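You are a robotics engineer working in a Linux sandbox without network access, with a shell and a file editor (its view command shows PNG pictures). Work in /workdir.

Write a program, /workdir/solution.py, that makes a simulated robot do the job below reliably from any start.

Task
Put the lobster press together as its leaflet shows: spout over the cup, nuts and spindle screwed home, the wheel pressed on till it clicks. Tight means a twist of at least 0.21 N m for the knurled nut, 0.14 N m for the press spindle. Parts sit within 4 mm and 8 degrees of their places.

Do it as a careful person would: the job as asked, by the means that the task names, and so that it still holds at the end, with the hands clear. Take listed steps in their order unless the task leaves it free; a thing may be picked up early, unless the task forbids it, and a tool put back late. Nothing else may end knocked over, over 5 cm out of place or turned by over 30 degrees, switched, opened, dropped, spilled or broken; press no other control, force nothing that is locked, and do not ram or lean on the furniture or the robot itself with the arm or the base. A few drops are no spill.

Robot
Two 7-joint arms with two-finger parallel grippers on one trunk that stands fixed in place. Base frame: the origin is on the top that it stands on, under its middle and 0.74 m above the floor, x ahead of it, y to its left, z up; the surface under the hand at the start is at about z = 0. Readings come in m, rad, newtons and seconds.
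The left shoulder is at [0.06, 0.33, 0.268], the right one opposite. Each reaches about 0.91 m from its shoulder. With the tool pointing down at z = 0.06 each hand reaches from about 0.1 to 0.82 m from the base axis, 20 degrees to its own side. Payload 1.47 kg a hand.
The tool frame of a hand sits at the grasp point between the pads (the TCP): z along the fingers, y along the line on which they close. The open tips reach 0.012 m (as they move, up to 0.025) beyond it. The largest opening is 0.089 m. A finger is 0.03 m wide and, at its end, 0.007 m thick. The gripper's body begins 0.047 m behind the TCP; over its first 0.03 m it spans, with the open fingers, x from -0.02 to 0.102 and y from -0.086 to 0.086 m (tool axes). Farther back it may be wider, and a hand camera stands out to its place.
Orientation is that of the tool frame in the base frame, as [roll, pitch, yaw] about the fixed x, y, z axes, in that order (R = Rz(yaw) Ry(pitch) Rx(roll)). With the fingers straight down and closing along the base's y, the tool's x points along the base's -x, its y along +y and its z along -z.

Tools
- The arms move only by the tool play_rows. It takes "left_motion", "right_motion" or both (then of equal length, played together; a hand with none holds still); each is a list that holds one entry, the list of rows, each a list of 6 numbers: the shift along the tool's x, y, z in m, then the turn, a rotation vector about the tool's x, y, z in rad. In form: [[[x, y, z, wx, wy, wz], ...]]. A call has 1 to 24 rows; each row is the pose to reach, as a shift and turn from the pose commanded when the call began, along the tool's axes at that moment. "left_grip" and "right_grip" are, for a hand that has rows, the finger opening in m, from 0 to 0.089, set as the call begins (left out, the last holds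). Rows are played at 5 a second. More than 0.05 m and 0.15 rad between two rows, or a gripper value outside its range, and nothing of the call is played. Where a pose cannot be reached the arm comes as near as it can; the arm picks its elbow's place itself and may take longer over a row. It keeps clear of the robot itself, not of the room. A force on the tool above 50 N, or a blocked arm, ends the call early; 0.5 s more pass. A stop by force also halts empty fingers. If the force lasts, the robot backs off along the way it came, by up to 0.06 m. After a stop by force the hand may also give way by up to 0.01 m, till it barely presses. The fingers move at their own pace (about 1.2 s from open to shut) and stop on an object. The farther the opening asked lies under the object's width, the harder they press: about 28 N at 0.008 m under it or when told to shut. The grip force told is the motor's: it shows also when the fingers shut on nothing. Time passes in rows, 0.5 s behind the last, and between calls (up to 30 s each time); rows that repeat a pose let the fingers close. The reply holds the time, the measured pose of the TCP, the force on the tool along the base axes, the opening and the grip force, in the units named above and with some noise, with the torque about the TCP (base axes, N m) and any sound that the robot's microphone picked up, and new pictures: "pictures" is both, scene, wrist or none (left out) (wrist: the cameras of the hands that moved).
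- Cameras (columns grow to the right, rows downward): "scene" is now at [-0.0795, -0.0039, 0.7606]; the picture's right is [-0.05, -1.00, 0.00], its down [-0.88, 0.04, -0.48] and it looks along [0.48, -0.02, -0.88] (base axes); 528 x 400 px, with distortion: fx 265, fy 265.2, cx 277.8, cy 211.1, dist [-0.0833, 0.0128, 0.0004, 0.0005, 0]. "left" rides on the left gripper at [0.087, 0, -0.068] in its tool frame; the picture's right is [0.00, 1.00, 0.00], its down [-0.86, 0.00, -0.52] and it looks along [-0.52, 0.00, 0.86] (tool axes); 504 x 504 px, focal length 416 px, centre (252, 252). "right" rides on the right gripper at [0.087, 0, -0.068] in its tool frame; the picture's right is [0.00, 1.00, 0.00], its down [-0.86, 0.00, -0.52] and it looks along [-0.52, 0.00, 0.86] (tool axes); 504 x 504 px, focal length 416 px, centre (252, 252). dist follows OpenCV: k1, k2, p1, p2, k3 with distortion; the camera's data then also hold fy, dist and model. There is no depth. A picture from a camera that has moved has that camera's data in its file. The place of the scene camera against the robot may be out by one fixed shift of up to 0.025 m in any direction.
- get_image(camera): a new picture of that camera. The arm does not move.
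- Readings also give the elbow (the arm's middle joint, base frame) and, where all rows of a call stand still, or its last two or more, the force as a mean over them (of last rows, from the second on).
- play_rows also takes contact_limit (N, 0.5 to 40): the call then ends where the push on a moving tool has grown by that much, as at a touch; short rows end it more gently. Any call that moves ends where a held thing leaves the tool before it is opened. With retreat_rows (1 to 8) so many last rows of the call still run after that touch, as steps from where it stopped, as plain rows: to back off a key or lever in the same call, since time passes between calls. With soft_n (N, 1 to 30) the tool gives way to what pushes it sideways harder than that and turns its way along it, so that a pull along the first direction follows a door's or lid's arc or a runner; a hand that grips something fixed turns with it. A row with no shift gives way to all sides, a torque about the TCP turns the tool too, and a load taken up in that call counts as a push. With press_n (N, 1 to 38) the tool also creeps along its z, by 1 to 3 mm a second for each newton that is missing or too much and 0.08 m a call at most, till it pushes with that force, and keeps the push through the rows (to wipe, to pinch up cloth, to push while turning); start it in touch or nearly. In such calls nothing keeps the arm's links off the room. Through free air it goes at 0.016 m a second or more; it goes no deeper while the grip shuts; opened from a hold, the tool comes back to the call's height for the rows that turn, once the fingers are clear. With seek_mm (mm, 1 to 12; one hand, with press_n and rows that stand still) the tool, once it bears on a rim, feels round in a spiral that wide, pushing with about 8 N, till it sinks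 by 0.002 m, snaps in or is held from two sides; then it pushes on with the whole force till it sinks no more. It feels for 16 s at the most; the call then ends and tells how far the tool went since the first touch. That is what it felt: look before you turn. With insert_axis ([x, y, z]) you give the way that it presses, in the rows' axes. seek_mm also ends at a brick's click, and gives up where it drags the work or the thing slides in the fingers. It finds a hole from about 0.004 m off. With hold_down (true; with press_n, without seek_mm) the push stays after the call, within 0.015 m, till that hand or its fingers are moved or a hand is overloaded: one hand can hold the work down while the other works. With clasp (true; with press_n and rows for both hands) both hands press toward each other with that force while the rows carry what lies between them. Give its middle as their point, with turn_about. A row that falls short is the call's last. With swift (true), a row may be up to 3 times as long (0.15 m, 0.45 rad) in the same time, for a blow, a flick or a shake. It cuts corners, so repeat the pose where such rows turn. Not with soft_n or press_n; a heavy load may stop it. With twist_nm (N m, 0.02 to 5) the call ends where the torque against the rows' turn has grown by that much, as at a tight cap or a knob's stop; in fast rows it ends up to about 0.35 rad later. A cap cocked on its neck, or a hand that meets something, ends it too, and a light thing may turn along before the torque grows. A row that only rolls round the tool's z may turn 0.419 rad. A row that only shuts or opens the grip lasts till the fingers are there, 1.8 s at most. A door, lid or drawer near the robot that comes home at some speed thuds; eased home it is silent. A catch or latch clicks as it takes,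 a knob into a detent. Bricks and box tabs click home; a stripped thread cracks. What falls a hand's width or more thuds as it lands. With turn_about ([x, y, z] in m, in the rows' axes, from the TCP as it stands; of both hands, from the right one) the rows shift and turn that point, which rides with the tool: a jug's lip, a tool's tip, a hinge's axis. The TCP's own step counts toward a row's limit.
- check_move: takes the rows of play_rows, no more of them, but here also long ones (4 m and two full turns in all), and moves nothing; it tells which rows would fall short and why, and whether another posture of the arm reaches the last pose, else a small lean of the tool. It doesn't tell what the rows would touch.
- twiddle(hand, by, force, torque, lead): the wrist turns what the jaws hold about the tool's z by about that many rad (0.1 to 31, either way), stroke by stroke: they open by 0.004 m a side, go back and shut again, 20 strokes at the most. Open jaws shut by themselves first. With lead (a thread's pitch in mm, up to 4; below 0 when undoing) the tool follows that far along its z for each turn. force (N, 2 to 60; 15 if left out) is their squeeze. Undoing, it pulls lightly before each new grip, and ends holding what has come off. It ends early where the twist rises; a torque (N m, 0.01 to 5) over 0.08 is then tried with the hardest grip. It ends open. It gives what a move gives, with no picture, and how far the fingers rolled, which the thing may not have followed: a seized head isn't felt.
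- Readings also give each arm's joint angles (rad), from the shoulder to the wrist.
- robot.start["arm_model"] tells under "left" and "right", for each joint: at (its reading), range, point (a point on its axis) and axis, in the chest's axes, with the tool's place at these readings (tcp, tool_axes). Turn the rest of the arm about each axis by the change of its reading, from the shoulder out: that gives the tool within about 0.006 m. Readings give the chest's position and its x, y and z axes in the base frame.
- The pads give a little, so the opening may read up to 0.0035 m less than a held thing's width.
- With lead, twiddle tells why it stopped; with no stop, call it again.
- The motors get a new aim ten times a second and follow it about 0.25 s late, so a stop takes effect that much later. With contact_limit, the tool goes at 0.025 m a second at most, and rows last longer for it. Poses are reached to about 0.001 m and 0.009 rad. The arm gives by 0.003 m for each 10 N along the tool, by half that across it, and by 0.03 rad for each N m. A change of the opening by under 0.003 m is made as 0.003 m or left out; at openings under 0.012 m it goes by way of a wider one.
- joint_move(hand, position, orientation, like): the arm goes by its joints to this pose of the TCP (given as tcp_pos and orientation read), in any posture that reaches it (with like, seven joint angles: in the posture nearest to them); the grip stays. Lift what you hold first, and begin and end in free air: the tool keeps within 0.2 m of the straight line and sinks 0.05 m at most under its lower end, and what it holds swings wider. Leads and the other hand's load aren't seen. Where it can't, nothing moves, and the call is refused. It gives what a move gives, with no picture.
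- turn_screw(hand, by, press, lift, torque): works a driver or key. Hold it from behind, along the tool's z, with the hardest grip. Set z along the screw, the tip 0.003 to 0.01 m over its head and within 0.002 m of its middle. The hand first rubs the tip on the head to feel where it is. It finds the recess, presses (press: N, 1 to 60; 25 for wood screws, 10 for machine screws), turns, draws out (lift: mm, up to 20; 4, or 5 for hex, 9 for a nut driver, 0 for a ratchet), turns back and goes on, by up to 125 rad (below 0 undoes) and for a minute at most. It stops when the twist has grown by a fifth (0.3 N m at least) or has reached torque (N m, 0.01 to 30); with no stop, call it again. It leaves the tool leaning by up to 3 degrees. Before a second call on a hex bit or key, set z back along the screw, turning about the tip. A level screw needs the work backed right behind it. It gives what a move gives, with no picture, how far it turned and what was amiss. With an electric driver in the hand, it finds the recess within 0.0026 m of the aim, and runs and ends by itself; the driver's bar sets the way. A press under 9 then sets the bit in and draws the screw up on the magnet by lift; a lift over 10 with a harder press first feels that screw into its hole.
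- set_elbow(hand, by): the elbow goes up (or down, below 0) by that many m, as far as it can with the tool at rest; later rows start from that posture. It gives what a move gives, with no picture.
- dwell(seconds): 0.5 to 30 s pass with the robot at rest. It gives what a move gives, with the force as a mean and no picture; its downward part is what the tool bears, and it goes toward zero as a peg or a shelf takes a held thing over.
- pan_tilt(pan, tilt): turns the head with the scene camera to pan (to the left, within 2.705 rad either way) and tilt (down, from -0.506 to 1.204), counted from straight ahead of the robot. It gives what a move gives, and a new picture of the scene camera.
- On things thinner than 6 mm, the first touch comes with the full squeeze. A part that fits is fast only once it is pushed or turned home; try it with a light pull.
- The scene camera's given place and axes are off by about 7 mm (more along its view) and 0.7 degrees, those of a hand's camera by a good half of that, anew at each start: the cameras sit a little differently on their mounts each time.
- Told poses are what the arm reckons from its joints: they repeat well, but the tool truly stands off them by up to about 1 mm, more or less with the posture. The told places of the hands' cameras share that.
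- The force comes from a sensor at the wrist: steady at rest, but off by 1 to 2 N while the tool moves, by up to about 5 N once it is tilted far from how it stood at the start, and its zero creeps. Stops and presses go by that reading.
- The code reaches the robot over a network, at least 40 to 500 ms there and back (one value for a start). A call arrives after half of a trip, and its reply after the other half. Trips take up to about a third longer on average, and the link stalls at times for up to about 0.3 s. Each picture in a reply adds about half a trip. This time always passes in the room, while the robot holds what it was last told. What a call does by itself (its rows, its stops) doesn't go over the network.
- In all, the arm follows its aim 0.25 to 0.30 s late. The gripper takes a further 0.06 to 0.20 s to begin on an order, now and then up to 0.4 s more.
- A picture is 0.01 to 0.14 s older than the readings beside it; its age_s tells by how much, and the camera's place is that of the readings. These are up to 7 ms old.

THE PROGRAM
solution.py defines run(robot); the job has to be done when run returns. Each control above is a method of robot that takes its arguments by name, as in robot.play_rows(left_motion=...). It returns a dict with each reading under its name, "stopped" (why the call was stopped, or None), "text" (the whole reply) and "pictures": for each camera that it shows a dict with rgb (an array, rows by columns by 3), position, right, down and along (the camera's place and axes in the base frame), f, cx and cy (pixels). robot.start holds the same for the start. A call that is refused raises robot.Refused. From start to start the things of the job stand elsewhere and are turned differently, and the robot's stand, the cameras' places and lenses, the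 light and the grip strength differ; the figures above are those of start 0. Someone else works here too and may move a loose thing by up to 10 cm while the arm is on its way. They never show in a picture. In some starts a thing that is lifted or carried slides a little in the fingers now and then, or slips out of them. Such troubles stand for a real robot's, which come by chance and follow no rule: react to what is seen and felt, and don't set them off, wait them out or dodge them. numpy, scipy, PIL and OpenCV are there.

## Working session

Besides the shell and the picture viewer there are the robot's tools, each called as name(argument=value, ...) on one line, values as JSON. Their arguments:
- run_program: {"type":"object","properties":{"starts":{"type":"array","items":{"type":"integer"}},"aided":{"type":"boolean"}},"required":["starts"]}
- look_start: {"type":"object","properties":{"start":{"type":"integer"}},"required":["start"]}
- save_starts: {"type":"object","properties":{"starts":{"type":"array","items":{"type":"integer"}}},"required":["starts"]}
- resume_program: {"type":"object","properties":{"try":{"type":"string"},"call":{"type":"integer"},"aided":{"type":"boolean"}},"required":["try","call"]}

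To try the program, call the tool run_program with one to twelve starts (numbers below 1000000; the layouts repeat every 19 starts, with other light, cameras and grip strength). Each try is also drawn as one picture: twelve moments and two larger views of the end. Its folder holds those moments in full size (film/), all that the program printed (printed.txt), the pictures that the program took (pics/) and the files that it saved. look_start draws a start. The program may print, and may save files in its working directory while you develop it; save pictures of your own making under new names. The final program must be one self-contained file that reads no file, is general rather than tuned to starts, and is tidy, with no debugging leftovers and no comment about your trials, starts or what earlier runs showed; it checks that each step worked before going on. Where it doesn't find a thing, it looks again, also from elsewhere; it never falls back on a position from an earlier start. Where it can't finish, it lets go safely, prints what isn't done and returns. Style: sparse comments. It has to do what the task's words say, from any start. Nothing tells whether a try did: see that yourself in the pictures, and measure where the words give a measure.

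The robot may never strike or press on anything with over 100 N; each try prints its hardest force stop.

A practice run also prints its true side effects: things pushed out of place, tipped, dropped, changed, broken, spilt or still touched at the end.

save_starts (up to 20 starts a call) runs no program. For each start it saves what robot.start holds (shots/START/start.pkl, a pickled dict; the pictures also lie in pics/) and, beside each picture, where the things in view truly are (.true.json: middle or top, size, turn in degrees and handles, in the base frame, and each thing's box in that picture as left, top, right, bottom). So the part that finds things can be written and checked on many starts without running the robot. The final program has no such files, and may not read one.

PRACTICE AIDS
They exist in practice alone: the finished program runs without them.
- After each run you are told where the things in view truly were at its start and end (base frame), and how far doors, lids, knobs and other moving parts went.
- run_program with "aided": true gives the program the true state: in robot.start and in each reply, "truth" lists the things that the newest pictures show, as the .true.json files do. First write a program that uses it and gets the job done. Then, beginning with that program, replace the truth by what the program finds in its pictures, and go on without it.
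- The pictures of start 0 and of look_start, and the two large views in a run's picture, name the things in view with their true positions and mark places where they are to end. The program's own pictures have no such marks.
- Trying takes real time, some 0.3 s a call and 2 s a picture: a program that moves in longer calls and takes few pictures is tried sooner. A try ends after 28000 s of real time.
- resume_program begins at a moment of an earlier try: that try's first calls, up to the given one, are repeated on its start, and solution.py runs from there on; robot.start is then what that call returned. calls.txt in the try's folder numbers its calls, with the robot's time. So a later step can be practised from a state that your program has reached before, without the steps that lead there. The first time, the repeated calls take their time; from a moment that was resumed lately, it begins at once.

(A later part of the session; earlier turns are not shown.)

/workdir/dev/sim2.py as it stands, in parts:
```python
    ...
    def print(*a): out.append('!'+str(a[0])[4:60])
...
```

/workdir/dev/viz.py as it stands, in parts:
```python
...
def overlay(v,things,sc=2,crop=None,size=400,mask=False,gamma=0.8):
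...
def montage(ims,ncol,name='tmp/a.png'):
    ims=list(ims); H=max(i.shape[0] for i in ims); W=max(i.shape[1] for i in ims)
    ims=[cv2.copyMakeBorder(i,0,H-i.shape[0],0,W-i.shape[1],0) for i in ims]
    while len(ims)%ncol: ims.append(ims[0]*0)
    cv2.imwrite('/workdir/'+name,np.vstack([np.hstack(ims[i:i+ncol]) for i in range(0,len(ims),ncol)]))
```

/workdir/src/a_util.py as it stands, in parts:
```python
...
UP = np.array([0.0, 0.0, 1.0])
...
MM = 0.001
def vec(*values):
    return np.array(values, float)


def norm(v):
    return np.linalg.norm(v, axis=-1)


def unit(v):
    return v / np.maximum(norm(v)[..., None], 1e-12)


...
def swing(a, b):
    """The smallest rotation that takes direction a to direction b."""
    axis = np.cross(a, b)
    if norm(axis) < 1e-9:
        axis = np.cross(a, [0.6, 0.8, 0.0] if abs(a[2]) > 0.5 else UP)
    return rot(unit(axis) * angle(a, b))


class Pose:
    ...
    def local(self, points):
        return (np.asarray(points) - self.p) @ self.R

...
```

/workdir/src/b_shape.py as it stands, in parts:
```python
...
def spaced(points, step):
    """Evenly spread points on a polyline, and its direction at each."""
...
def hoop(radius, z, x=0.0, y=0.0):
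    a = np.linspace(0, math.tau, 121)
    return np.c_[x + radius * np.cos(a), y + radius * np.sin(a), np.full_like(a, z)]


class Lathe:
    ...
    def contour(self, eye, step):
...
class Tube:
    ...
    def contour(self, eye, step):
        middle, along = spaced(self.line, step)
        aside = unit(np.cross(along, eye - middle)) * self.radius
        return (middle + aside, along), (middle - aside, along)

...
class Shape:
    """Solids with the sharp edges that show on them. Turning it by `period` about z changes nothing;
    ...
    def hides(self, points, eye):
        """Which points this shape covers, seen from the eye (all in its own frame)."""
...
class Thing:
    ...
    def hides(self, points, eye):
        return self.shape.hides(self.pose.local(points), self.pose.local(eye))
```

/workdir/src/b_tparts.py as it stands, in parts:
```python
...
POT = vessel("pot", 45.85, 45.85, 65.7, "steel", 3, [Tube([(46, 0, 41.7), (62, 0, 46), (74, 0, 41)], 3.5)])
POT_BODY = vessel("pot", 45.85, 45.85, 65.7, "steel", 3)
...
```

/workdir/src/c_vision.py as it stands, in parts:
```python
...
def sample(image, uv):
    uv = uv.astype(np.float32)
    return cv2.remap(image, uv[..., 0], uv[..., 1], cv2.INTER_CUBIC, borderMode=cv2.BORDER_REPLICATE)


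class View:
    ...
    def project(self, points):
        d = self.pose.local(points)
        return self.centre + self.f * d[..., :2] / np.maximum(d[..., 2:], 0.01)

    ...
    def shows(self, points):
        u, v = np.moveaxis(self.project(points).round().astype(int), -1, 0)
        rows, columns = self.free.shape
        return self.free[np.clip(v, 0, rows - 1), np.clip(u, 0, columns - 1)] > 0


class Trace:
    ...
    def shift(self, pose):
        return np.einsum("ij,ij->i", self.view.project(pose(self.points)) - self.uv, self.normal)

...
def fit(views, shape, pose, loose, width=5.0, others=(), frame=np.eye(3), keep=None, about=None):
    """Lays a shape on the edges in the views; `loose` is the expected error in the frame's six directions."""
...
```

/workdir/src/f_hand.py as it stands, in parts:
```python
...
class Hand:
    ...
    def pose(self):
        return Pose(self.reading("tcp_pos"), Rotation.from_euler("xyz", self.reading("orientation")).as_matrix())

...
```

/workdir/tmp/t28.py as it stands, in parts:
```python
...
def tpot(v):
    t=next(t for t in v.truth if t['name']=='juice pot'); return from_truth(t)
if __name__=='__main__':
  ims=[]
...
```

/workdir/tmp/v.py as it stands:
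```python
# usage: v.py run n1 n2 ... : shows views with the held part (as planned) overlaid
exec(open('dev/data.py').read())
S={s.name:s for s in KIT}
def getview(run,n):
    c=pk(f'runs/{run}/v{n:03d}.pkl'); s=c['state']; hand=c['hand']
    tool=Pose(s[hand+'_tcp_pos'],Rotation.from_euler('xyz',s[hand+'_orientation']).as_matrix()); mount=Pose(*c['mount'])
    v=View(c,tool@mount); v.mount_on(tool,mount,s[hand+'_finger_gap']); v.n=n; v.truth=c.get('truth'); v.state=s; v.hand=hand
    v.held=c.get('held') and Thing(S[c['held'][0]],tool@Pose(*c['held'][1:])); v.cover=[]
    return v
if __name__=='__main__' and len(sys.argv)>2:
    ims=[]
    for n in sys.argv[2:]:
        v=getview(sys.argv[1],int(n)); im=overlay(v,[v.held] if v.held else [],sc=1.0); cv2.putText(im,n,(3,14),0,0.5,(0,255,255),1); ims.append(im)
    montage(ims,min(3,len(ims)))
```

```bash
cd /workdir && cat src/d_kin.py src/f_hand.py
```

```text
# ---------------------------------------------------------------- arms

# Link, place at zero joint angles (from the foot of the right arm) and radius, in mm.
LINK_BALLS = np.array([
    (0, 0, 0, 40, 50), (0, 0, 0, 105, 50), (0, 0, 0, 170, 50), (0, 0, 0, 268, 52), (0, 0, 45, 268, 50),
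    (1, 0, 80, 268, 53), (1, 0, 80, 330, 53), (1, 0, 80, 385, 53), (1, 0, 0, 385, 52),
    (2, 0, 0, 450, 48), (2, 12, 10, 510, 48), (2, 45, 15, 561, 52), (2, 52, -30, 561, 45),
    (3, 52, -80, 561, 48), (3, 15, -60, 605, 46), (3, -25, -40, 640, 46), (3, -25, 0, 650, 50),
    (3, -25, 0, 710, 48), (4, -25, 0, 765, 48), (4, -25, -45, 830, 39), (4, -25, -60, 903, 43),
    (5, -25, 0, 903, 45), (5, -101, 0, 895, 50), (5, -101, 0, 950, 43)], float)
TRUNK_BALLS = slice(0, 9)
WRIST_BALLS = slice(21, 24)


class Arm:
    def __init__(self, model, chest):
        self.limits = np.array(model["range"])
        self.axes, self.points = unit(np.array(model["axis"])), np.array(model["point"]) + chest
        R, t = self.frames(-np.array([model["at"]]))
        R, t = R[0], t[0]
        self.axes = np.einsum("jab,jb->ja", R, self.axes)
        self.points = np.einsum("jab,jb->ja", R, self.points) + t
        self.zero = Pose(t[6], R[6]) @ Pose(model["tcp"] + chest, np.array(model["tool_axes"]).T)
        self.foot = self.points[0] * [1, 1, 0]
        self.side = np.sign(self.foot[1])
        self.link = LINK_BALLS[:, 0].astype(int)
        self.centres = LINK_BALLS[:, 1:4] * [MM, -self.side * MM, MM] + self.foot
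        self.radii = LINK_BALLS[:, 4] * MM

    def frames(self, q):
        """Each link's displacement from its place at zero angles, for a batch of postures."""
        turns = rot((q[:, :, None] * self.axes).reshape(-1, 3)).reshape(-1, 7, 3, 3)
        shifts = self.points - np.einsum("njab,jb->nja", turns, self.points)
        for j in range(1, 7):
            shifts[:, j] = shifts[:, j - 1] + np.einsum("nab,nb->na", turns[:, j - 1], shifts[:, j])
            turns[:, j] = turns[:, j - 1] @ turns[:, j]
        return turns, shifts

    def tools(self, q):
        R, t = self.frames(q)
        return R[:, 6] @ self.zero.p + t[:, 6], R[:, 6] @ self.zero.R

    def tool(self, q):
        p, R = self.tools(q[None])
        return Pose(p[0], R[0])

    def balls(self, q):
        R, t = self.frames(q)
        return np.einsum("nkab,kb->nka", R[:, self.link], self.centres) + t[:, self.link]

    def solve(self, pose, seeds, hold_elbow=False, rounds=12):
        """Damped least squares from each seed; returns the postures and which of them are valid."""
        q = np.array(seeds, float)
        for i in range(rounds + 1):
            R, t = self.frames(q)
            p = R[:, 6] @ self.zero.p + t[:, 6]
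            miss = np.c_[pose.p - p, 0.3 * rotvec(pose.R @ (R[:, 6] @ self.zero.R).transpose(0, 2, 1))]
            if i == rounds or norm(miss).max() < 2e-5:
                break
            axes = np.einsum("njab,jb->nja", R, self.axes)
            points = np.einsum("njab,jb->nja", R, self.points) + t
            J = np.concatenate([np.cross(axes, p[:, None] - points), 0.3 * axes], 2)
            if hold_elbow:
                J[:, 2] = 0
            H = J.transpose(0, 2, 1) @ J + np.eye(6) * (1e-5 + 0.02 * norm(miss) ** 2)[:, None, None]
            step = (J @ np.linalg.solve(H, miss[:, :, None]))[:, :, 0]
            q += step / np.maximum(1, np.abs(step).max(1) / 0.6)[:, None]
        if hold_elbow:
            q[:, 0::2] = wrap(q[:, 0::2])
        return q, (norm(miss) < 3e-4) & (self.slack(q) > 0.03)

    def slack(self, q):
        return np.minimum(q - self.limits[:, 0], self.limits[:, 1] - q).min(-1)

    def postures(self, pose):
        """Elbow-up postures that reach the pose, spread over the elbow's swing."""
        swings = np.arange(-1.6, 1.61, 0.2)
        d = pose.p - 0.25 * pose.axis - self.foot
        bearing = -self.side * math.atan2(d[1], d[0])
        seeds = np.tile(vec(0, -0.4, 0, 2.1, 0, 1.4, 0), (len(swings), 1))
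        if norm(d[:2]) > 0.5:
            seeds[:, [1, 3]] = 0.5, 1.4
        seeds[:, 2], seeds[:, 0] = swings, bearing - swings
        x = np.einsum("nab,a->nb", self.tools(seeds)[1], pose.R[:, 0])
        seeds[:, 6] = np.arctan2(x[:, 1], x[:, 0]) * (self.axes[6] @ self.zero.axis)
        q, good = self.solve(pose, seeds, hold_elbow=True, rounds=20)
        return q[good]

    def follow(self, q, poses):
        """From q on, the postures that straight moves through the poses lead to, as far as the arm gets."""
        path = [q]
        for pose in poses:
            found, good = self.solve(pose, path[-1:])
            if not good[0]:
                break
            path.append(found[0])


# ---------------------------------------------------------------- moving a hand

WIDE = 0.089
CRUISE = 0.125


class Setback(Exception):
    """A step didn't work out and may be tried afresh."""


class Refusal(Setback):
    """The robot wouldn't carry out a call."""


class Moved(Setback):
    """A part lies otherwise than was planned for."""


class Lost(Setback):
    """A part is no longer where it was."""

    def __init__(self, shape, near, reason):
        super().__init__(reason)
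        self.shape, self.near = shape, near


def glide(a, b, step=0.036):
    """Rows from pose a to pose b, easing in and out."""
    shift, turn = a.gap_to(b)
    count = math.ceil(max(shift / step, turn / 0.135) + 1e-6)
    pace = np.r_[0.35, 0.7, np.ones(count - 2), 0.65, 0.3] if count > 1 else np.array([0.65, 0.35])
    return [a.toward(b, s) for s in np.cumsum(pace) / pace.sum()]


def backed(tool, distance):
    """The tool drawn back: along its fingers for the first bit, then upward."""
    first = min(distance, 0.03)
    return tool.shifted(-first * tool.axis + (distance - first) * UP)


class Router:
    """Finds a way for one arm in joint space. Close to a tight start or goal it makes do with less room."""
    LEVERS = vec(0.55, 0.6, 0.45, 0.5, 0.25, 0.28, 0.12)

    def __init__(self, hand, spare):
        self.hand, self.arm, self.world, self.spare = hand, hand.arm, hand.world, spare
        self.outline, self.other = hand.outline(), hand.other.body()

    def margins(self, postures):
        """What each posture has to spare: at the links, round the hand, under it, beside the open pot and in tilt."""
        p, R = self.arm.tools(postures)
        balls = self.outline.on(p, R)
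        aside = norm((p - self.world.base.pose.p)[:, :2]) - (0.07 if self.hand.held and self.world.placed else 0.0)
        return np.c_[self.hand.elbow_room(postures, self.other) - 0.012 - self.spare, self.world.clearance(balls) - 0.022,
                     balls.lowest() - CRUISE - 5 * self.spare, aside, -0.1 * (R[:, 2, 2] + 0.65)]

    def stem(self, q, cost):
        """(cost, rise, posture) for a few postures straight above q."""
        pose = self.arm.tool(q)
        path = self.arm.follow(q, [pose.raised(0.02 * i) for i in range(1, 14)])
        margins = self.margins(path)
        clear = (margins[:, :2] >= np.minimum(margins[0, :2] - 0.002, (-0.008 - self.spare, -0.019))).all(1)
        count = np.argmin(np.r_[clear, False])
        costs = cost + 0.02 * np.arange(count) + 0.2 * (np.arange(count) > 0) - 25 * np.minimum(margins[:count], 0).sum(1)
        picks = {min(costs.argmin() + more, count - 1) for more in (0, 3, 7, 11)}
        return [(costs[i], 0.02 * i, path[i]) for i in sorted(picks)]

    def advance(self, a, b):
        """The farthest posture on the line from a to b that the arm gets to."""
        count = 3 + int(norm((b - a) * self.LEVERS) / 0.018)
        line = a + (0.5 - 0.5 * np.cos(np.linspace(0, math.pi, count)))[:, None] * (b - a)
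        for first in range(1, count, 16):
            some = line[first:first + 16]
            away = self.arm.tools(some)[0][:, None] - self.places
            turned, level = norm((some[:, None] - self.ends) * self.LEVERS), norm(away[..., :2])
            rising = np.stack([0.04 * turned, 0.08 * turned, 0.25 * level, 0.5 * level, 0.04 * turned], -1)
            good = (self.margins(some) >= np.minimum((self.allowed + rising).min(1), 0)).all(1)
            if not good.all():
                return line[first + good.argmin() - 1]
        return b

    def grow(self, tree, target):
        branch = tree[np.argmin(norm((np.array([b[-1] for b in tree]) - target) * self.LEVERS))]
        reached = self.advance(branch[-1], target)
        if reached is target or norm((reached - branch[-1]) * self.LEVERS) > 0.015:
            tree.append([*branch, reached])
            return tree[-1]
        return None

    def explore(self, starts, goals):
        """Grows trees of ways from both ends until they meet."""
        trees, random = ([[q] for q in starts], [[q] for q in goals]), np.random.default_rng(len(self.hand.link.sounds))
        for i in range(400):
            tree, opposite = trees[i % 2], trees[1 - i % 2]
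            a, b = (t[random.integers(len(t))][-1] for t in (tree, opposite))
            target = a + random.uniform() ** 2 * (b - a) + random.normal(0, random.uniform(0.03, 0.25), 7) / self.LEVERS
            branch = self.grow(tree, np.clip(target, self.arm.limits[:, 0] + 0.08, self.arm.limits[:, 1] - 0.08))
            meeting = branch and self.grow(opposite, branch[-1])
            if meeting and meeting[-1] is branch[-1]:
                return self.shorten((branch + meeting[-2::-1])[::-1 if i % 2 else 1])
        return None

    def shorten(self, way):
        for _ in range(3):
            dense = [q for a, b in zip(way, way[1:]) for q in (a, (2 * a + b) / 3, (a + 2 * b) / 3)] + way[-1:]
            way, i = dense[:1], 0
            while i < len(dense) - 1:
                i = next((k for k in range(len(dense) - 1, i + 1, -1) if self.advance(dense[i], dense[k]) is dense[k]), i + 1)
                way.append(dense[i])
            way.reverse()
        return way[::-1]

    def find(self, arrivals):
        """How far to rise first, and the postures that then lead to a place above one of the arrivals."""
        starts, goals = self.stem(self.hand.q, 0.0), [end for cost, q in arrivals for end in self.stem(q, 0.4 * cost)]
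        self.ends = np.array([end[2] for end in starts + goals])
        self.places, self.allowed = self.arm.tools(self.ends)[0], self.margins(self.ends) - 0.002
        pairs = sorted(itertools.product(starts, goals), key=lambda p: p[0][0] + p[1][0] + norm((p[0][2] - p[1][2]) * self.LEVERS))
        for (_, rise, a), (_, _, b) in pairs[:24]:
            if self.advance(a, b) is b:
                return rise, [b]
        way = self.explore([end[2] for end in starts], [end[2] for end in goals])
        if way is None:
            raise Setback("there is no clear way for the arm")
        return next(rise for _, rise, q in starts if q is way[0]), way[1:]


class Hand:
    def __init__(self, name, link, world):
        self.name, self.link, self.world = name, link, world
        self.arm = Arm(link.state["arm_model"][name], np.array(link.state["chest position"]))
        self.mount = self.pose.inv() @ told_pose(link.state["pictures"][name])
        self.held = self.other = self.site = self.lens = None
        self.parked, self.pinch = False, 0.0

    def reading(self, key):
        return np.array(self.link.state[f"{self.name}_{key}"], float)

    @property
    def pose(self):
        return Pose(self.reading("tcp_pos"), Rotation.from_euler("xyz", self.reading("orientation")).as_matrix())

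    @property
    def q(self):
        return self.reading("joint angles")

    @property
    def gap(self):
        return float(self.reading("finger_gap"))

    def body(self, q=None):
        q = self.q if q is None else q
        links = Balls(self.arm.balls(q[None]), self.arm.radii)
        return links + gripper_balls(WIDE, fingers=False).at(self.arm.tool(q))

    def trunk(self):
        return Balls(self.arm.balls(self.q[None])[:, TRUNK_BALLS], self.arm.radii[TRUNK_BALLS])

    def outline(self, gap=None, fingers=True):
        balls = gripper_balls(self.gap if gap is None else gap, fingers)
        if self.held is None:
            return balls
        dots = self.held.dots[::1 if fingers else 5]
        return balls + Balls(dots, np.zeros(len(dots)))

    def act(self, control, **arguments):
        """Moves the hand; gives the reason if the robot stopped early."""
        self.parked = False
        stopped = self.link.call(control, **arguments).get("stopped")
        if self.held is not None and (self.gap < self.pinch - 0.004 or "left the tool" in (stopped or "")):
            held, self.held = self.held, None
            raise Lost(held.shape, self.pose(held.middle), "slipped out of the fingers")
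        return stopped

    def play(self, poses, grip=None, **options):
        if grip is not None:
            options[f"{self.name}_grip"] = float(min(grip, WIDE))
        for i in range(0, len(poses), 24):
            back = self.pose.inv()
            rows = [[float(x) for x in (*d.p, *rotvec(d.R))] for d in (back @ pose for pose in poses[i:i + 24])]
            stopped = self.act("play_rows", **{f"{self.name}_motion": [rows]}, **options)
            if stopped:
                return stopped
        return None

    def move(self, goal, step=0.03, **options):
        stopped = self.play(glide(self.pose, goal, step), **options)
        return stopped or ("the arm fell short" if self.pose.gap_to(goal)[0] > 0.008 else None)

    def settle(self, goal):
        """Moves to the goal and takes out what is left of the error."""
        for _ in range(3):
            self.move(goal)
            shift, turn = self.pose.gap_to(goal)
            if shift < 0.0006 and turn < 0.006:
                break

    def sink(self, height, step, limit):
        """Goes straight down to a height, or until something pushes back."""
        start = self.pose
        count = max(2, math.ceil((start.p[2] - height) / step))
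        return self.play([start.raised((height - start.p[2]) * (i + 1) / count) for i in range(count)], contact_limit=limit)

    def seek(self, force, width):
        return self.play([self.pose] * 4, press_n=force, seek_mm=width, insert_axis=(-UP @ self.pose.R).tolist())

    def lift(self):
        """Takes a load straight up till it is free, or back along the fingers where something overhangs."""
        def room(pose):
            path = self.arm.follow(self.q, [pose])
            return min(self.world.clearance(self.outline().at(pose))[0], self.elbow_room(path)[-1], 0.004 * len(path) - 0.004)

        self.move(max(self.pose.raised(0.04), backed(self.pose, 0.04), key=room), step=0.012)
        for _ in range(4):
            if self.world.base.distance(self.pose(self.held.dots)).min() < 0.004:
                self.move(self.pose.raised(0.04), step=0.012)

    def relax(self):
        """Gives way to the sideways force on the tool."""
        self.link.call("dwell", seconds=0.5)
        push = self.reading("contact_force") * [1, 1, 0]
        self.move(self.pose.shifted(np.clip(0.00015 * push, -0.002, 0.002) + 0.001 * UP))

    def grip(self, gap):
        self.play([self.pose], grip=gap)

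    def look(self):
        picture = self.link.call("get_image", camera=self.name)["pictures"][self.name]
        view = View(picture, self.pose @ self.mount)
        view.mount_on(self.pose, self.mount, self.gap)
        view.robot = self.other.body() + self.trunk()
        return view

    def elbow_room(self, postures, other=None):
        """The least clearance in each posture: of the links from the room, and of links and hand from the robot."""
        centres, radii, world = self.arm.balls(postures), self.arm.radii, self.world
        links = Balls(centres[:, TRUNK_BALLS.stop:], radii[TRUNK_BALLS.stop:])
        hand = self.outline(0.06, fingers=False).on(*self.arm.tools(postures))
        limb, end = links + hand, Balls(centres[:, WRIST_BALLS], radii[WRIST_BALLS]) + hand
        own = norm(end.centres[:, :, None] - centres[:, None, :13]) - radii[:13] - end.radii[:, None]
        return np.min([world.clearance(links), links.lowest() - 0.02, own.min((1, 2)) - 0.018,
                       (world.walls(centres[:, 4:9] + UP) - radii[4:9]).min(1) + 0.005 - 0.5 * world.doubt,
                       ((other or self.other.body()).distance(limb.centres) - limb.radii).min(1) - 0.025], 0)

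    def postures_for(self, pose, other=None):
        """(cost, posture) for the postures that reach the pose, the roomy and relaxed ones first."""
        postures = self.arm.postures(pose)
        if not len(postures):
            return []
        room, slack = self.elbow_room(postures, other), self.arm.slack(postures)
        cost = 0.3 * np.abs(postures[:, 2]) + 40 * (0.04 - room) + 3 * np.maximum(0.45 - slack, 0)
        return [(cost[i], postures[i]) for i in np.argsort(cost) if room[i] > 0 and slack[i] > 0.05]

    def arrivals(self, way, other=None, limit=math.inf, spare=0.0):
        """(cost, posture) for a few postures at the way's first pose from which the hand can go on to its last."""
        back, swings = [pose for a, b in zip(way[::-1], way[-2::-1]) for pose in glide(a, b, 0.05)], []
        for cost, q in self.postures_for(way[-1], other):
            if cost < limit and all(abs(q[2] - swing) > 0.3 for swing in swings):
                path = self.arm.follow(q, back)
                if len(path) > len(back) and min(self.elbow_room(path, other).min(), self.arm.slack(path).min() / 15) > spare:
                    swings.append(q[2])
                    yield cost, path[-1]

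    def strain(self, way, other, limit):
        return next(self.arrivals(way, other, limit, 0.006), (math.inf,))[0]

    def swing_to(self, q):
        """A move by the joints, in pieces that the robot accepts and that stay near the straight line."""
        line, pose = np.linspace(self.q, q, 9), self.arm.tool(q)
        p = self.arm.tools(line)[0]
        if norm(p - np.linspace(p[0], p[-1], 9)).max() > 0.14 or min(p[0, 2], p[-1, 2]) - p[:, 2].min() > 0.03:
            return self.swing_to(line[4]) or self.swing_to(q)
        try:
            stopped = self.act("joint_move", hand=self.name, position=pose.p.tolist(), like=q.tolist(),
                               orientation=Rotation.from_matrix(pose.R).as_euler("xyz").tolist())
        except Refusal:
            if np.abs(q - line[0]).max() > 0.25:
                return self.swing_to(line[4]) or self.swing_to(q)
            stopped = self.move(pose)
        if stopped:
            back = line[0] - self.q
            self.move(self.arm.tool(self.q + back * min(1, 0.05 / (norm(back * Router.LEVERS) + 1e-6))), step=0.012)
            return stopped
        astray = norm(np.diff(self.arm.balls(np.array([q, self.q])), axis=0)).max() > 0.05
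        return "the arm took another posture" if astray else None

    def go(self, arrivals):
        """Takes the arm to one of the arrivals or a little above it; after any trouble by a wider way."""
        trouble = "it is out of reach"
        for spare in (0.0, 0.01, 0.02) if arrivals else ():
            rise, way = Router(self, spare).find(arrivals)
            trouble = rise and self.move(self.pose.raised(rise), step=0.036)
            for q in way:
                if not trouble and np.abs(q - self.q).max() > 0.01:
                    trouble = self.swing_to(q)
            if not trouble:
                return
        raise Setback(trouble)

    def travel(self, goal, onward=(), grip=None):
        self.go(list(itertools.islice(self.arrivals([goal, *onward]), 3)))
        if grip is not None and abs(grip - self.gap) > 0.0008:
            if abs(grip - self.gap) < 0.0035:
                self.grip(grip - 0.01)
            self.grip(grip)
        trouble = self.move(goal)
        if trouble:
            raise Setback(trouble)

    def parking(self):
        """(cost, posture) for postures out of the other arm's way."""
        y, side, foot = self.world.base.pose.p[1], self.arm.side, self.arm.foot
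        for (out, reach), yaw in itertools.product(((0.42, 0.42), (0.42, 0.34), (0.33, 0.38), (0.27, 0.32)), (1.6, -1.6)):
            aside = max(y + SIDE_WALL + 0.19, side * max(side * y + out, out))
            ahead = math.sqrt(max(reach ** 2 - (aside - foot[1]) ** 2, 0.2 ** 2))
            pose = Pose((foot[0] + ahead, aside, 0.41), tool_down(side * yaw))
            if self.world.clearance(self.outline().at(pose))[0] > 0.02:
                yield from self.postures_for(pose, self.other.trunk())[:1]

    def parked_body(self):
        return self.body() if self.parked else self.body(next(self.parking(), (0, None))[1])

    def park(self):
        if not self.parked:
            self.go(list(itertools.islice(self.parking(), 2)))
            self.parked = True


class Link:
    """The robot's controls, with the newest of every reading."""

    def __init__(self, robot):
        self.robot, self.state, self.sounds = robot, dict(robot.start), []

    def call(self, control, **arguments):
        try:
            reply = getattr(self.robot, control)(**arguments)
        except self.robot.Refused as refusal:
            raise Refusal(f"{control} was refused ({refusal})") from refusal
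        self.state.update(reply)
        self.sounds.append(str(reply.get("heard", "")))
        return reply
```

```bash
cd /workdir && cat src/h_grasp.py
```

```text
# ---------------------------------------------------------------- choosing a grasp

# Cost, point between the pads, width there and how far the tips reach past that point (mm).
HOLDS = {
    CUP: [(0, (0, 0, 20), 42, 10), (0.6, (0, 0, 26), 42, 5)],
    POT: [(0, (0, y, 50), 6, 14) for y in (-43.3, 43.3)],
    BASKET: [(0, (0, 0, 74), 82, 7)] + [(0.8, (0, y, 74), 6, 7) for y in (-38.3, 38.3)],
    RAM: [(0, (0, 0, 89), 27.8, 11)],
    FOOT: [(0, (0, 0, 10), 31.8, 6), (0.7, (0, 0, 14), 31.8, 3.5)],
    COLUMN: [(0, (0, 0, 88), 22.4, 10), (1.0, (0, 0, 66), 21, 3.5)],
    BRIDGE: [(abs(x) / 30, (x, 0, 10), 30, 6.5) for x in (0, -22, 22, -45, 45)],
    NUT: [(0, (0, 0, 10), 29, 6.5), (0.7, (0, 0, 13), 29, 3)],
    SPINDLE: [(0, (0, 0, 35.5), 27.6, 4.5)],
    WHEEL: [(0, (0, 0, 17), 23.8, 3.5)],
}
BOTTOM_HOLDS = {CUP: (0, (0, 0, 10), 41, 9), BASKET: (0, (0, 0, 9), 82, 7), RAM: (0, (0, 0, 3.5), 72.6, 5),
                NUT: (0, (0, 0, 9), 29, 6.5), SPINDLE: (0, (0, 0, 35.5), 27.6, 4.5)}
SCREW_HOLDS = {NUT: (0, (0, 0, 10), 29, 4.5), SPINDLE: (0, (0, 0, 36.5), 27.6, 4.5)}
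HOVER = 0.029
LEANS = (0, 0.35, -0.35, 0.6, -0.6, 0.8, -0.8, 1.0, -1.0, 1.55, -1.55)


class Grasp:
    """A tool pose in the part's frame; spinning it about the part's axis by any of `spins` is as good."""

    def __init__(self, cost, tool, width, spins):
        self.cost, self.tool, self.width, self.spins = cost, tool, width, spins

    def on(self, pose, spin):
        return pose @ Pose(R=yaw_rot(spin)) @ self.tool


def spins_of(shape):
    return np.arange(0, math.tau - 0.01, shape.period or math.tau / 36)


@cache
def grasps(shape):
    """The ways to hold a part. Those from the bottom serve to lay it on its side if it is upside down."""
    turns = {POT: np.arange(18) * math.tau / 18, WHEEL: np.arange(4) * math.tau / 24}.get(shape, [0.0])
    holds, found = [(hold, lean, 0.0) for hold in HOLDS[shape] for lean in LEANS], []
    if shape in BOTTOM_HOLDS:
        holds += [(BOTTOM_HOLDS[shape], lean, math.pi) for lean in LEANS[5:]]
    for ((cost, point, width, past), lean, flip), turn in itertools.product(holds, turns):
        R = tool_down(0, lean + flip)
        upright = ((0, 0.0), (8, 1.2), (-8, 1.2)) if shape.period == 0 and width > 10 else ((0, 0.0),)
        for aside, price in ((9, 0.8), (0, 1.3), (-9, 2.2)) if lean else upright:
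            spot = vec(aside * MM * np.sign(lean or 1), 0, tip_depth(width * MM) - past * MM)
            tool = Pose(R=yaw_rot(turn)) @ Pose(vec(*point) * MM - R @ spot, R)
            found.append(Grasp(cost + price + 1.2 * abs(lean), tool, width * MM, spins_of(shape)))
    return sorted(found, key=lambda g: g.cost)


class Plan:
    def __init__(self, cost, hand, part, goal, grasp, take, leave):
        self.cost, self.hand, self.part, self.goal, self.grasp = cost, hand, part, goal, grasp
        (self.spin, self.opening), (self.end_spin, self.release) = take, leave

    @property
    def tool(self):
        return self.grasp.on(self.part.pose, self.spin)


class Planner:
    def __init__(self, world, hands):
        self.world, self.hands, self.failed = world, hands, []

    def stances(self, shape, pose, grasp, but=None):
        """(cost, tool pose, spin, opening) for each way in which the gripper fits round the part there."""
        spins = [s for s in grasp.spins if grasp.on(pose, s).axis[2] < -0.35]
        if not spins:
            return []
        tools, itself, found = [grasp.on(pose, s) for s in spins], Thing(shape, pose), {}
        for play, price in ((0.007, 0.0), (0.0032, 0.5)):
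            opening = min(grasp.width + 2 * play + (0.004 if grasp.width < 0.01 else 0), WIDE)
            balls = gripper_balls(opening)
            sink = tip_depth(grasp.width) - tip_depth(opening)
            stages = [balls.at(*(backed(t, d) for t in tools)) for d in (-sink, 0.015, 0.03, 0.06, 0.1)]
            own = (itself.distance(stages[0].centres) - balls.radii).min(1)
            fitting = np.flatnonzero((own > 0.0008) & (stages[0].lowest() > 0.0012))
            if not len(fitting):
                continue
            rooms = np.min([self.world.clearance(Balls(s.centres[fitting], s.radii), but=but) for s in stages], 0)
            for i, room in zip(fitting, rooms):
                cost = price + 0.9 * max(0, 1 - room / 0.003) + 0.5 * max(0, 1 - room / 0.015)
                if room > 0.0008 and (i not in found or cost < found[i][0]):
                    found[i] = cost, tools[i], spins[i], opening
        return list(found.values())

    def finger_room(self, tool, opening, but=None):
        balls = gripper_balls(opening).at(tool, backed(tool, 0.015), backed(tool, 0.03))
        return min(self.world.clearance(balls, but).min(), balls.lowest().min())

    def easiest(self, hand, stances, before, other, limit=math.inf, lead=None):
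        """The cheapest stance that the arm can come to: along the fingers or, given a lead, from straight above."""
        def extra(tool):
            repeats = sum(h is hand and t.gap_to(tool)[0] < 0.025 and t.gap_to(tool)[1] < 0.6 for h, t in self.failed)
            return 0.06 * before.gap_to(tool)[1] + 2 * repeats

        best = limit, None
        for cost, tool, spin, opening in sorted(((c + extra(t), t, *rest) for c, t, *rest in stances), key=lambda s: s[0]):
            if cost >= best[0] - 0.15:
                break
            if 0.13 < norm((tool.p - 0.25 * tool.axis - hand.arm.foot)[:2]) < 0.8:
                way = [backed(tool, 0.11), backed(tool, 0.03)] if lead is None else [tool.raised(lead + HOVER)]
                strain = hand.strain([*way, tool], other, best[0] - cost)
                if cost + strain < best[0]:
                    best = cost + strain, (spin, opening)
        return best

    def options(self, shape, pose, but=None, tightness=math.inf):
        """The grasps, each with a hand, by which a part can be held in this pose."""
        bodies = {hand: hand.other.parked_body() for hand in self.hands}
        for grasp in grasps(shape):
            stances = [s for s in self.stances(shape, pose, grasp, but) if s[0] < tightness]
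            stances = stances[::2 if len(stances) > 8 else 1]
            yield from ((grasp, hand) for hand in bodies if self.easiest(hand, stances, hand.pose, bodies[hand], 3.5)[1])

    def plan(self, part, goal, lead, limit=9.0, among=None, but=None):
        """The best way to take the part and leave it at the goal, or None."""
        best, but = None, but or part
        bodies = {hand: hand.other.parked_body() for hand in self.hands}
        for grasp in grasps(part.shape):
            hands = [hand for hand in self.hands if grasp.cost < limit and (among is None or (grasp, hand) in among)]
            leaves = hands and self.stances(part.shape, goal, grasp, but)
            takes = leaves and self.stances(part.shape, part.pose, grasp, but)
            for hand in hands if takes else ():
                reach = norm((part.pose.p - hand.arm.foot)[:2])
                cost = grasp.cost + 0.15 * hand.parked + 2.5 * max(0.0, reach - 0.45)
                taking, take = self.easiest(hand, takes, hand.pose, bodies[hand], limit - cost - min(t[0] for t in leaves))
                if take is not None:
                    tool = grasp.on(part.pose, take[0])
                    leaving, leave = self.easiest(hand, leaves, tool, bodies[hand], limit - cost - taking, lead)
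                    if leave is not None:
                        limit = cost + taking + leaving
                        best = Plan(limit, hand, part, goal, grasp, take, leave)
        return best

    def free_spots(self, hand, shape, but=None):
        """Level places with room round them, those that both hands reach easily first."""
        spots = np.stack(np.meshgrid(np.arange(0.15, 0.6, 0.02), np.arange(-0.7, 0.7, 0.02), [0.03]), -1).reshape(-1, 3)
        others = [t for t in self.world.things(but) if t.shape is not BOARD]
        room = np.min([self.world.walls(spots) - 0.08, self.world.base.distance(spots) - 0.02,
                       *(t.distance(spots - 0.02 * UP) for t in others)], 0)
        reaches = [norm((spots - h.arm.foot)[:, :2]) for h in (hand, hand.other)]
        cost = np.abs(reaches[0] - 0.38) + 0.3 * np.maximum(reaches[1] - 0.55, 0) - 4 * np.minimum(room - shape.size, 0.07)
        floors = np.array([self.world.floor(spots + (shape.size + 0.012) * heading(a)) for a in np.arange(8) * math.pi / 4])
        spots[:, 2] = np.nan_to_num(floors[0])
        if self.world.board is not None:
            pegs = np.min([s.distance(self.world.board.pose.local(spots + 0.01 * UP)) for s in BOARD.solids[1:]], 0)
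            cost += 4 * np.maximum(0.03 + shape.size - pegs, 0)
            room = np.minimum(room, pegs)
        cost[~(room > shape.size + 0.012) | (np.ptp(floors, axis=0) != 0)] = math.inf
        found = []
        for i in np.argsort(cost)[:np.isfinite(cost).sum()]:
            if all(norm(spots[i] - p) > 0.09 for p in found):
                found.append(spots[i])
        return found[:4]

    def rests(self, hand, shape, but=None):
        """Poses on free spots in which a part stays, the most upright first."""
        spots = self.free_spots(hand, shape, but)
        for tip in (0, *shape.tips)[shape is SPINDLE:]:
            yaws = np.arange(4) * math.pi / 2 if tip or shape in (POT, BRIDGE) else [0.0]
            yield [shape.resting(tip, yaw).shifted(spot) for spot in spots for yaw in yaws]

    def staging(self, part, goal=None, lead=0.0):
        """A way to put the part down elsewhere: from where it can go on to the goal, more upright, or freer to be stood up."""
        shape, makeshift = part.shape, None
        here = list(self.options(shape, part.pose, part))
        there = goal and here and list(self.options(shape, goal, part))
        hands = list(dict.fromkeys(hand for _, hand in here))
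        for rests in zip(*(self.rests(hand, shape, part) for hand in hands)):
            plans = filter(None, (self.plan(part, rest, 0.0, among=here) for rest in itertools.chain(*zip(*rests))))
            for plan in sorted(itertools.islice(plans, 5), key=lambda p: p.cost):
                staged = Thing(shape, plan.goal)
                if goal is None or staged.tilt < part.tilt - 0.4 or self.plan(staged, goal, lead, among=there, but=part):
                    return plan
                if makeshift is None and any(g.tool.axis[2] < -0.5 for g, _ in self.options(shape, plan.goal, part)):
                    makeshift = plan
        return makeshift

    def imagining(self, loose, placed):
        """A planner for the bench as it would be with these parts."""
        world, hands = copy.copy(self.world), [copy.copy(hand) for hand in self.hands]
        world.loose, world.placed = loose, placed
        for hand in hands:
            hand.world = world
        return Planner(world, hands)

    def unblocking(self, part):
        """A way to take off a loose neighbour that keeps the fingers from the part."""
        others = sorted((t for t in self.world.loose if t is not part), key=lambda t: t.distance(part.dots).min())
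        near = [t for t in others[:4] if t.distance(part.dots).min() < 0.1]
        for some in [[t] for t in near] + [near]:
            cleared = self.imagining([t for t in others if t not in some], self.world.placed)
            plan = any(cleared.options(part.shape, part.pose)) and next(filter(None, map(self.staging, some)), None)
            if plan:
                return plan
        return None
```

```bash
cd /workdir && cat > tmp/t29.py <<'E'
exec(open('tmp/t28.py').read().replace("__name__=='__main__'","False"))
from scipy.optimize import minimize
VS=[]
for run,*ns in D:
    for n in ns:
        v=getview(run,n); T=tpot(v)
        body=fit([v],POT_BODY,T.pose,vec(.002,.002,.001,.005,.005,.001),4)
        tip=body.pose([(0.055,0,0.044),(0.072,0,0.042)])
        if v.shows(tip).all() and not body.hides(tip[1:],v.pose.p).any(): VS.append((run,n,v,body))
print(len(VS))
pickle.dump([(r,n,b.pose.p,b.pose.R) for r,n,v,b in VS],open('tmp/spoutviews.pkl','wb'))
ims=[]
for run,n,v,body in VS[::max(1,len(VS)//12)][:12]:
    c=Thing(Shape('s',[Tube([(46,0,41.7),(76,0,41)],12)],[],math.tau),body.pose); ims.append(overlay(v,[],crop=c,size=300))
montage(ims,4)
E
timeout 500 python tmp/t29.py
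```

```text
42
```

View /workdir/tmp/a.png

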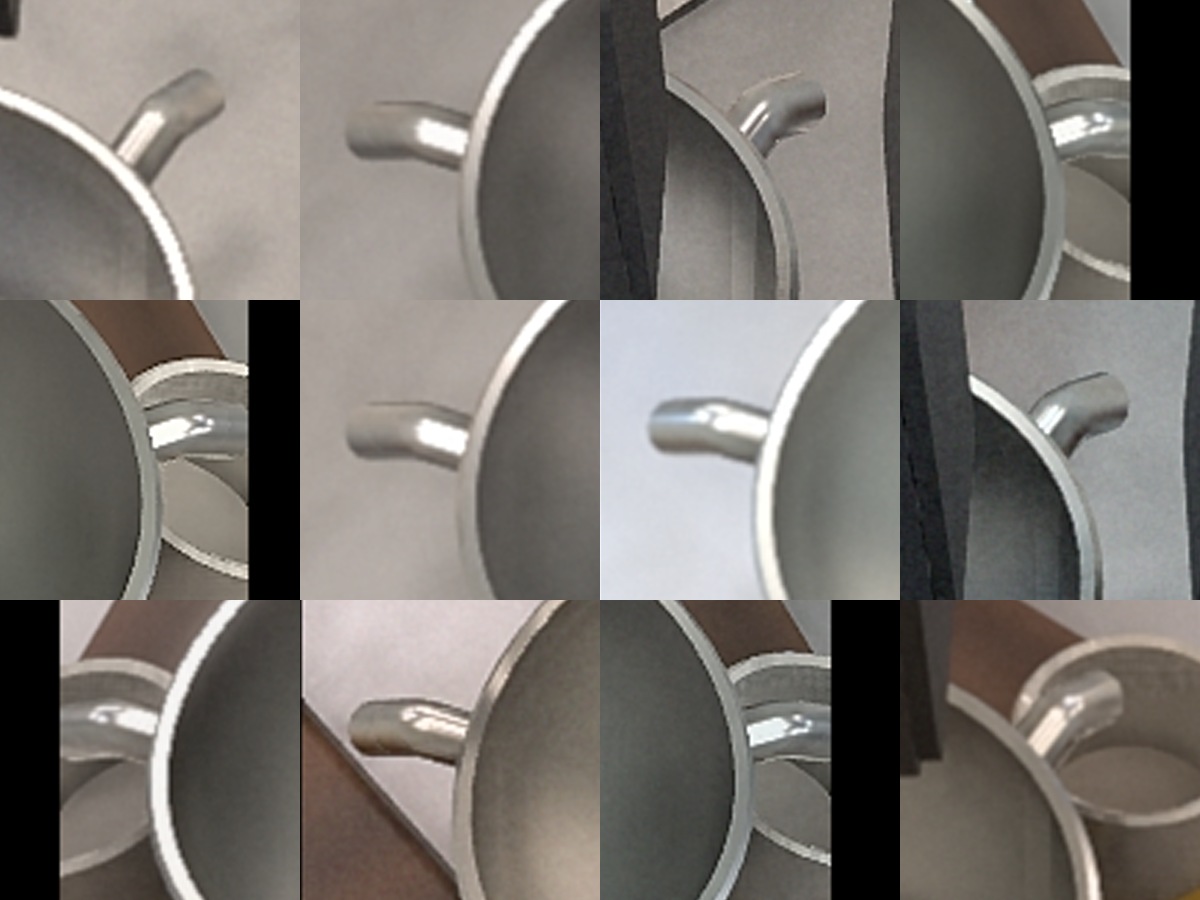

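```bash
cd /workdir && cat > tmp/t30.py <<'E'
exec(open('tmp/t28.py').read().replace("__name__=='__main__'","False"))
from scipy.optimize import minimize
VS=[(getview(r,n),Pose(p,R)) for r,n,p,R in pk('tmp/spoutviews.pkl')]
def mk(x):
    z0,x1,z1,x2,z2,x3,z3,r=x
    line=[(46,0,z0),(x1,0,z1),(x2,0,z2),(x3,0,z3)]
    d=unit(vec(x3-x2,0,z3-z2)); ring=Pose(vec(x3,0,z3),swing(UP,d))(hoop(r,0))
    body=POT_BODY.solids[0]
    s=Shape.__new__(Shape); s.solids=[body,Tube(line,r)]; s.step=1.5*MM; s.creases=[spaced(ring*MM,s.step)]; s.middle=POT.middle; s.size=0.09
    return s,line,ring
def pts(x,eye):
    s,line,ring=mk(x)
    pieces=list(s.solids[1].contour(eye,s.step))
    P,A=(np.vstack(k) for k in zip(*pieces))
    rp,ra=s.creases[0]; d=unit(vec(*line[3])-vec(*line[2])); n=unit(rp-vec(*line[3])*MM)
    vis=(np.einsum('ij,ij->i',n,eye-rp)>0)|((eye-rp)@d>0)
    P=np.vstack([P,rp[vis]]);A=np.vstack([A,ra[vis]]); k=~POT_BODY.hides(P,eye)&(P[:,0]>0.048)
    return P[k],A[k]
F={}
def score(x,blur):
    tot=0;n=0
    for i,(v,pose) in enumerate(VS):
        if (i,blur) not in F:
            e=norm(v.field); f=v.field/(e[...,None]+1e-12)*(e/(e+v.grain**2*4))[...,None]; F[i,blur]=cv2.GaussianBlur(f.astype(np.float32),(0,0),blur)
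        P,A=pts(x,pose.local(v.pose.p)); W=pose(P); k=v.shows(W)
        uv=v.project(W[k]); tx,ty=unit(v.project(pose(P[k]+1e-4*A[k]))-uv).T
        f=sample(F[i,blur],uv[None])[0]; tot+=(f[:,0]*(ty*ty-tx*tx)-f[:,1]*2*tx*ty-0.15).sum(); n+=k.sum()
    return -tot/len(VS)
x=vec(41.7,58,45.5,66,45.5,76,40,4.6)
for blur in (1.2,0.6):
    r=minimize(score,x,args=(blur,),method='Powell',options=dict(maxfev=500,xtol=0.05,ftol=1e-3)); x=r.x; print(blur,r.fun,x.round(2))
ims=[]
for v,pose in VS[::3][:12]:
    P,A=pts(x,pose.local(v.pose.p)); uv=v.project(pose(P)); c=uv.mean(0).astype(int); k=5
    im=cv2.resize(cv2.copyMakeBorder(v.rgb,40,40,40,40,0)[c[1]+10:c[1]+70,c[0]+10:c[0]+70],None,fx=k,fy=k,interpolation=cv2.INTER_CUBIC)[...,::-1].copy()
    for u in (uv-c+30+0.5)*k: cv2.circle(im,tuple(u.astype(int)),1,(0,0,255),-1)
    ims.append(im)
cv2.imwrite('tmp/a.png',np.vstack([np.hstack(ims[i:i+4]) for i in (0,4,8)]))
E
timeout 570 python tmp/t30.py
```

```text
1.2 -12.597886919042528 [42.16 58.24 45.69 66.62 45.82 75.45 41.9   4.1 ]
0.6 -16.27315110731809 [42.04 59.52 46.03 63.97 46.83 74.12 42.99  4.42]
```

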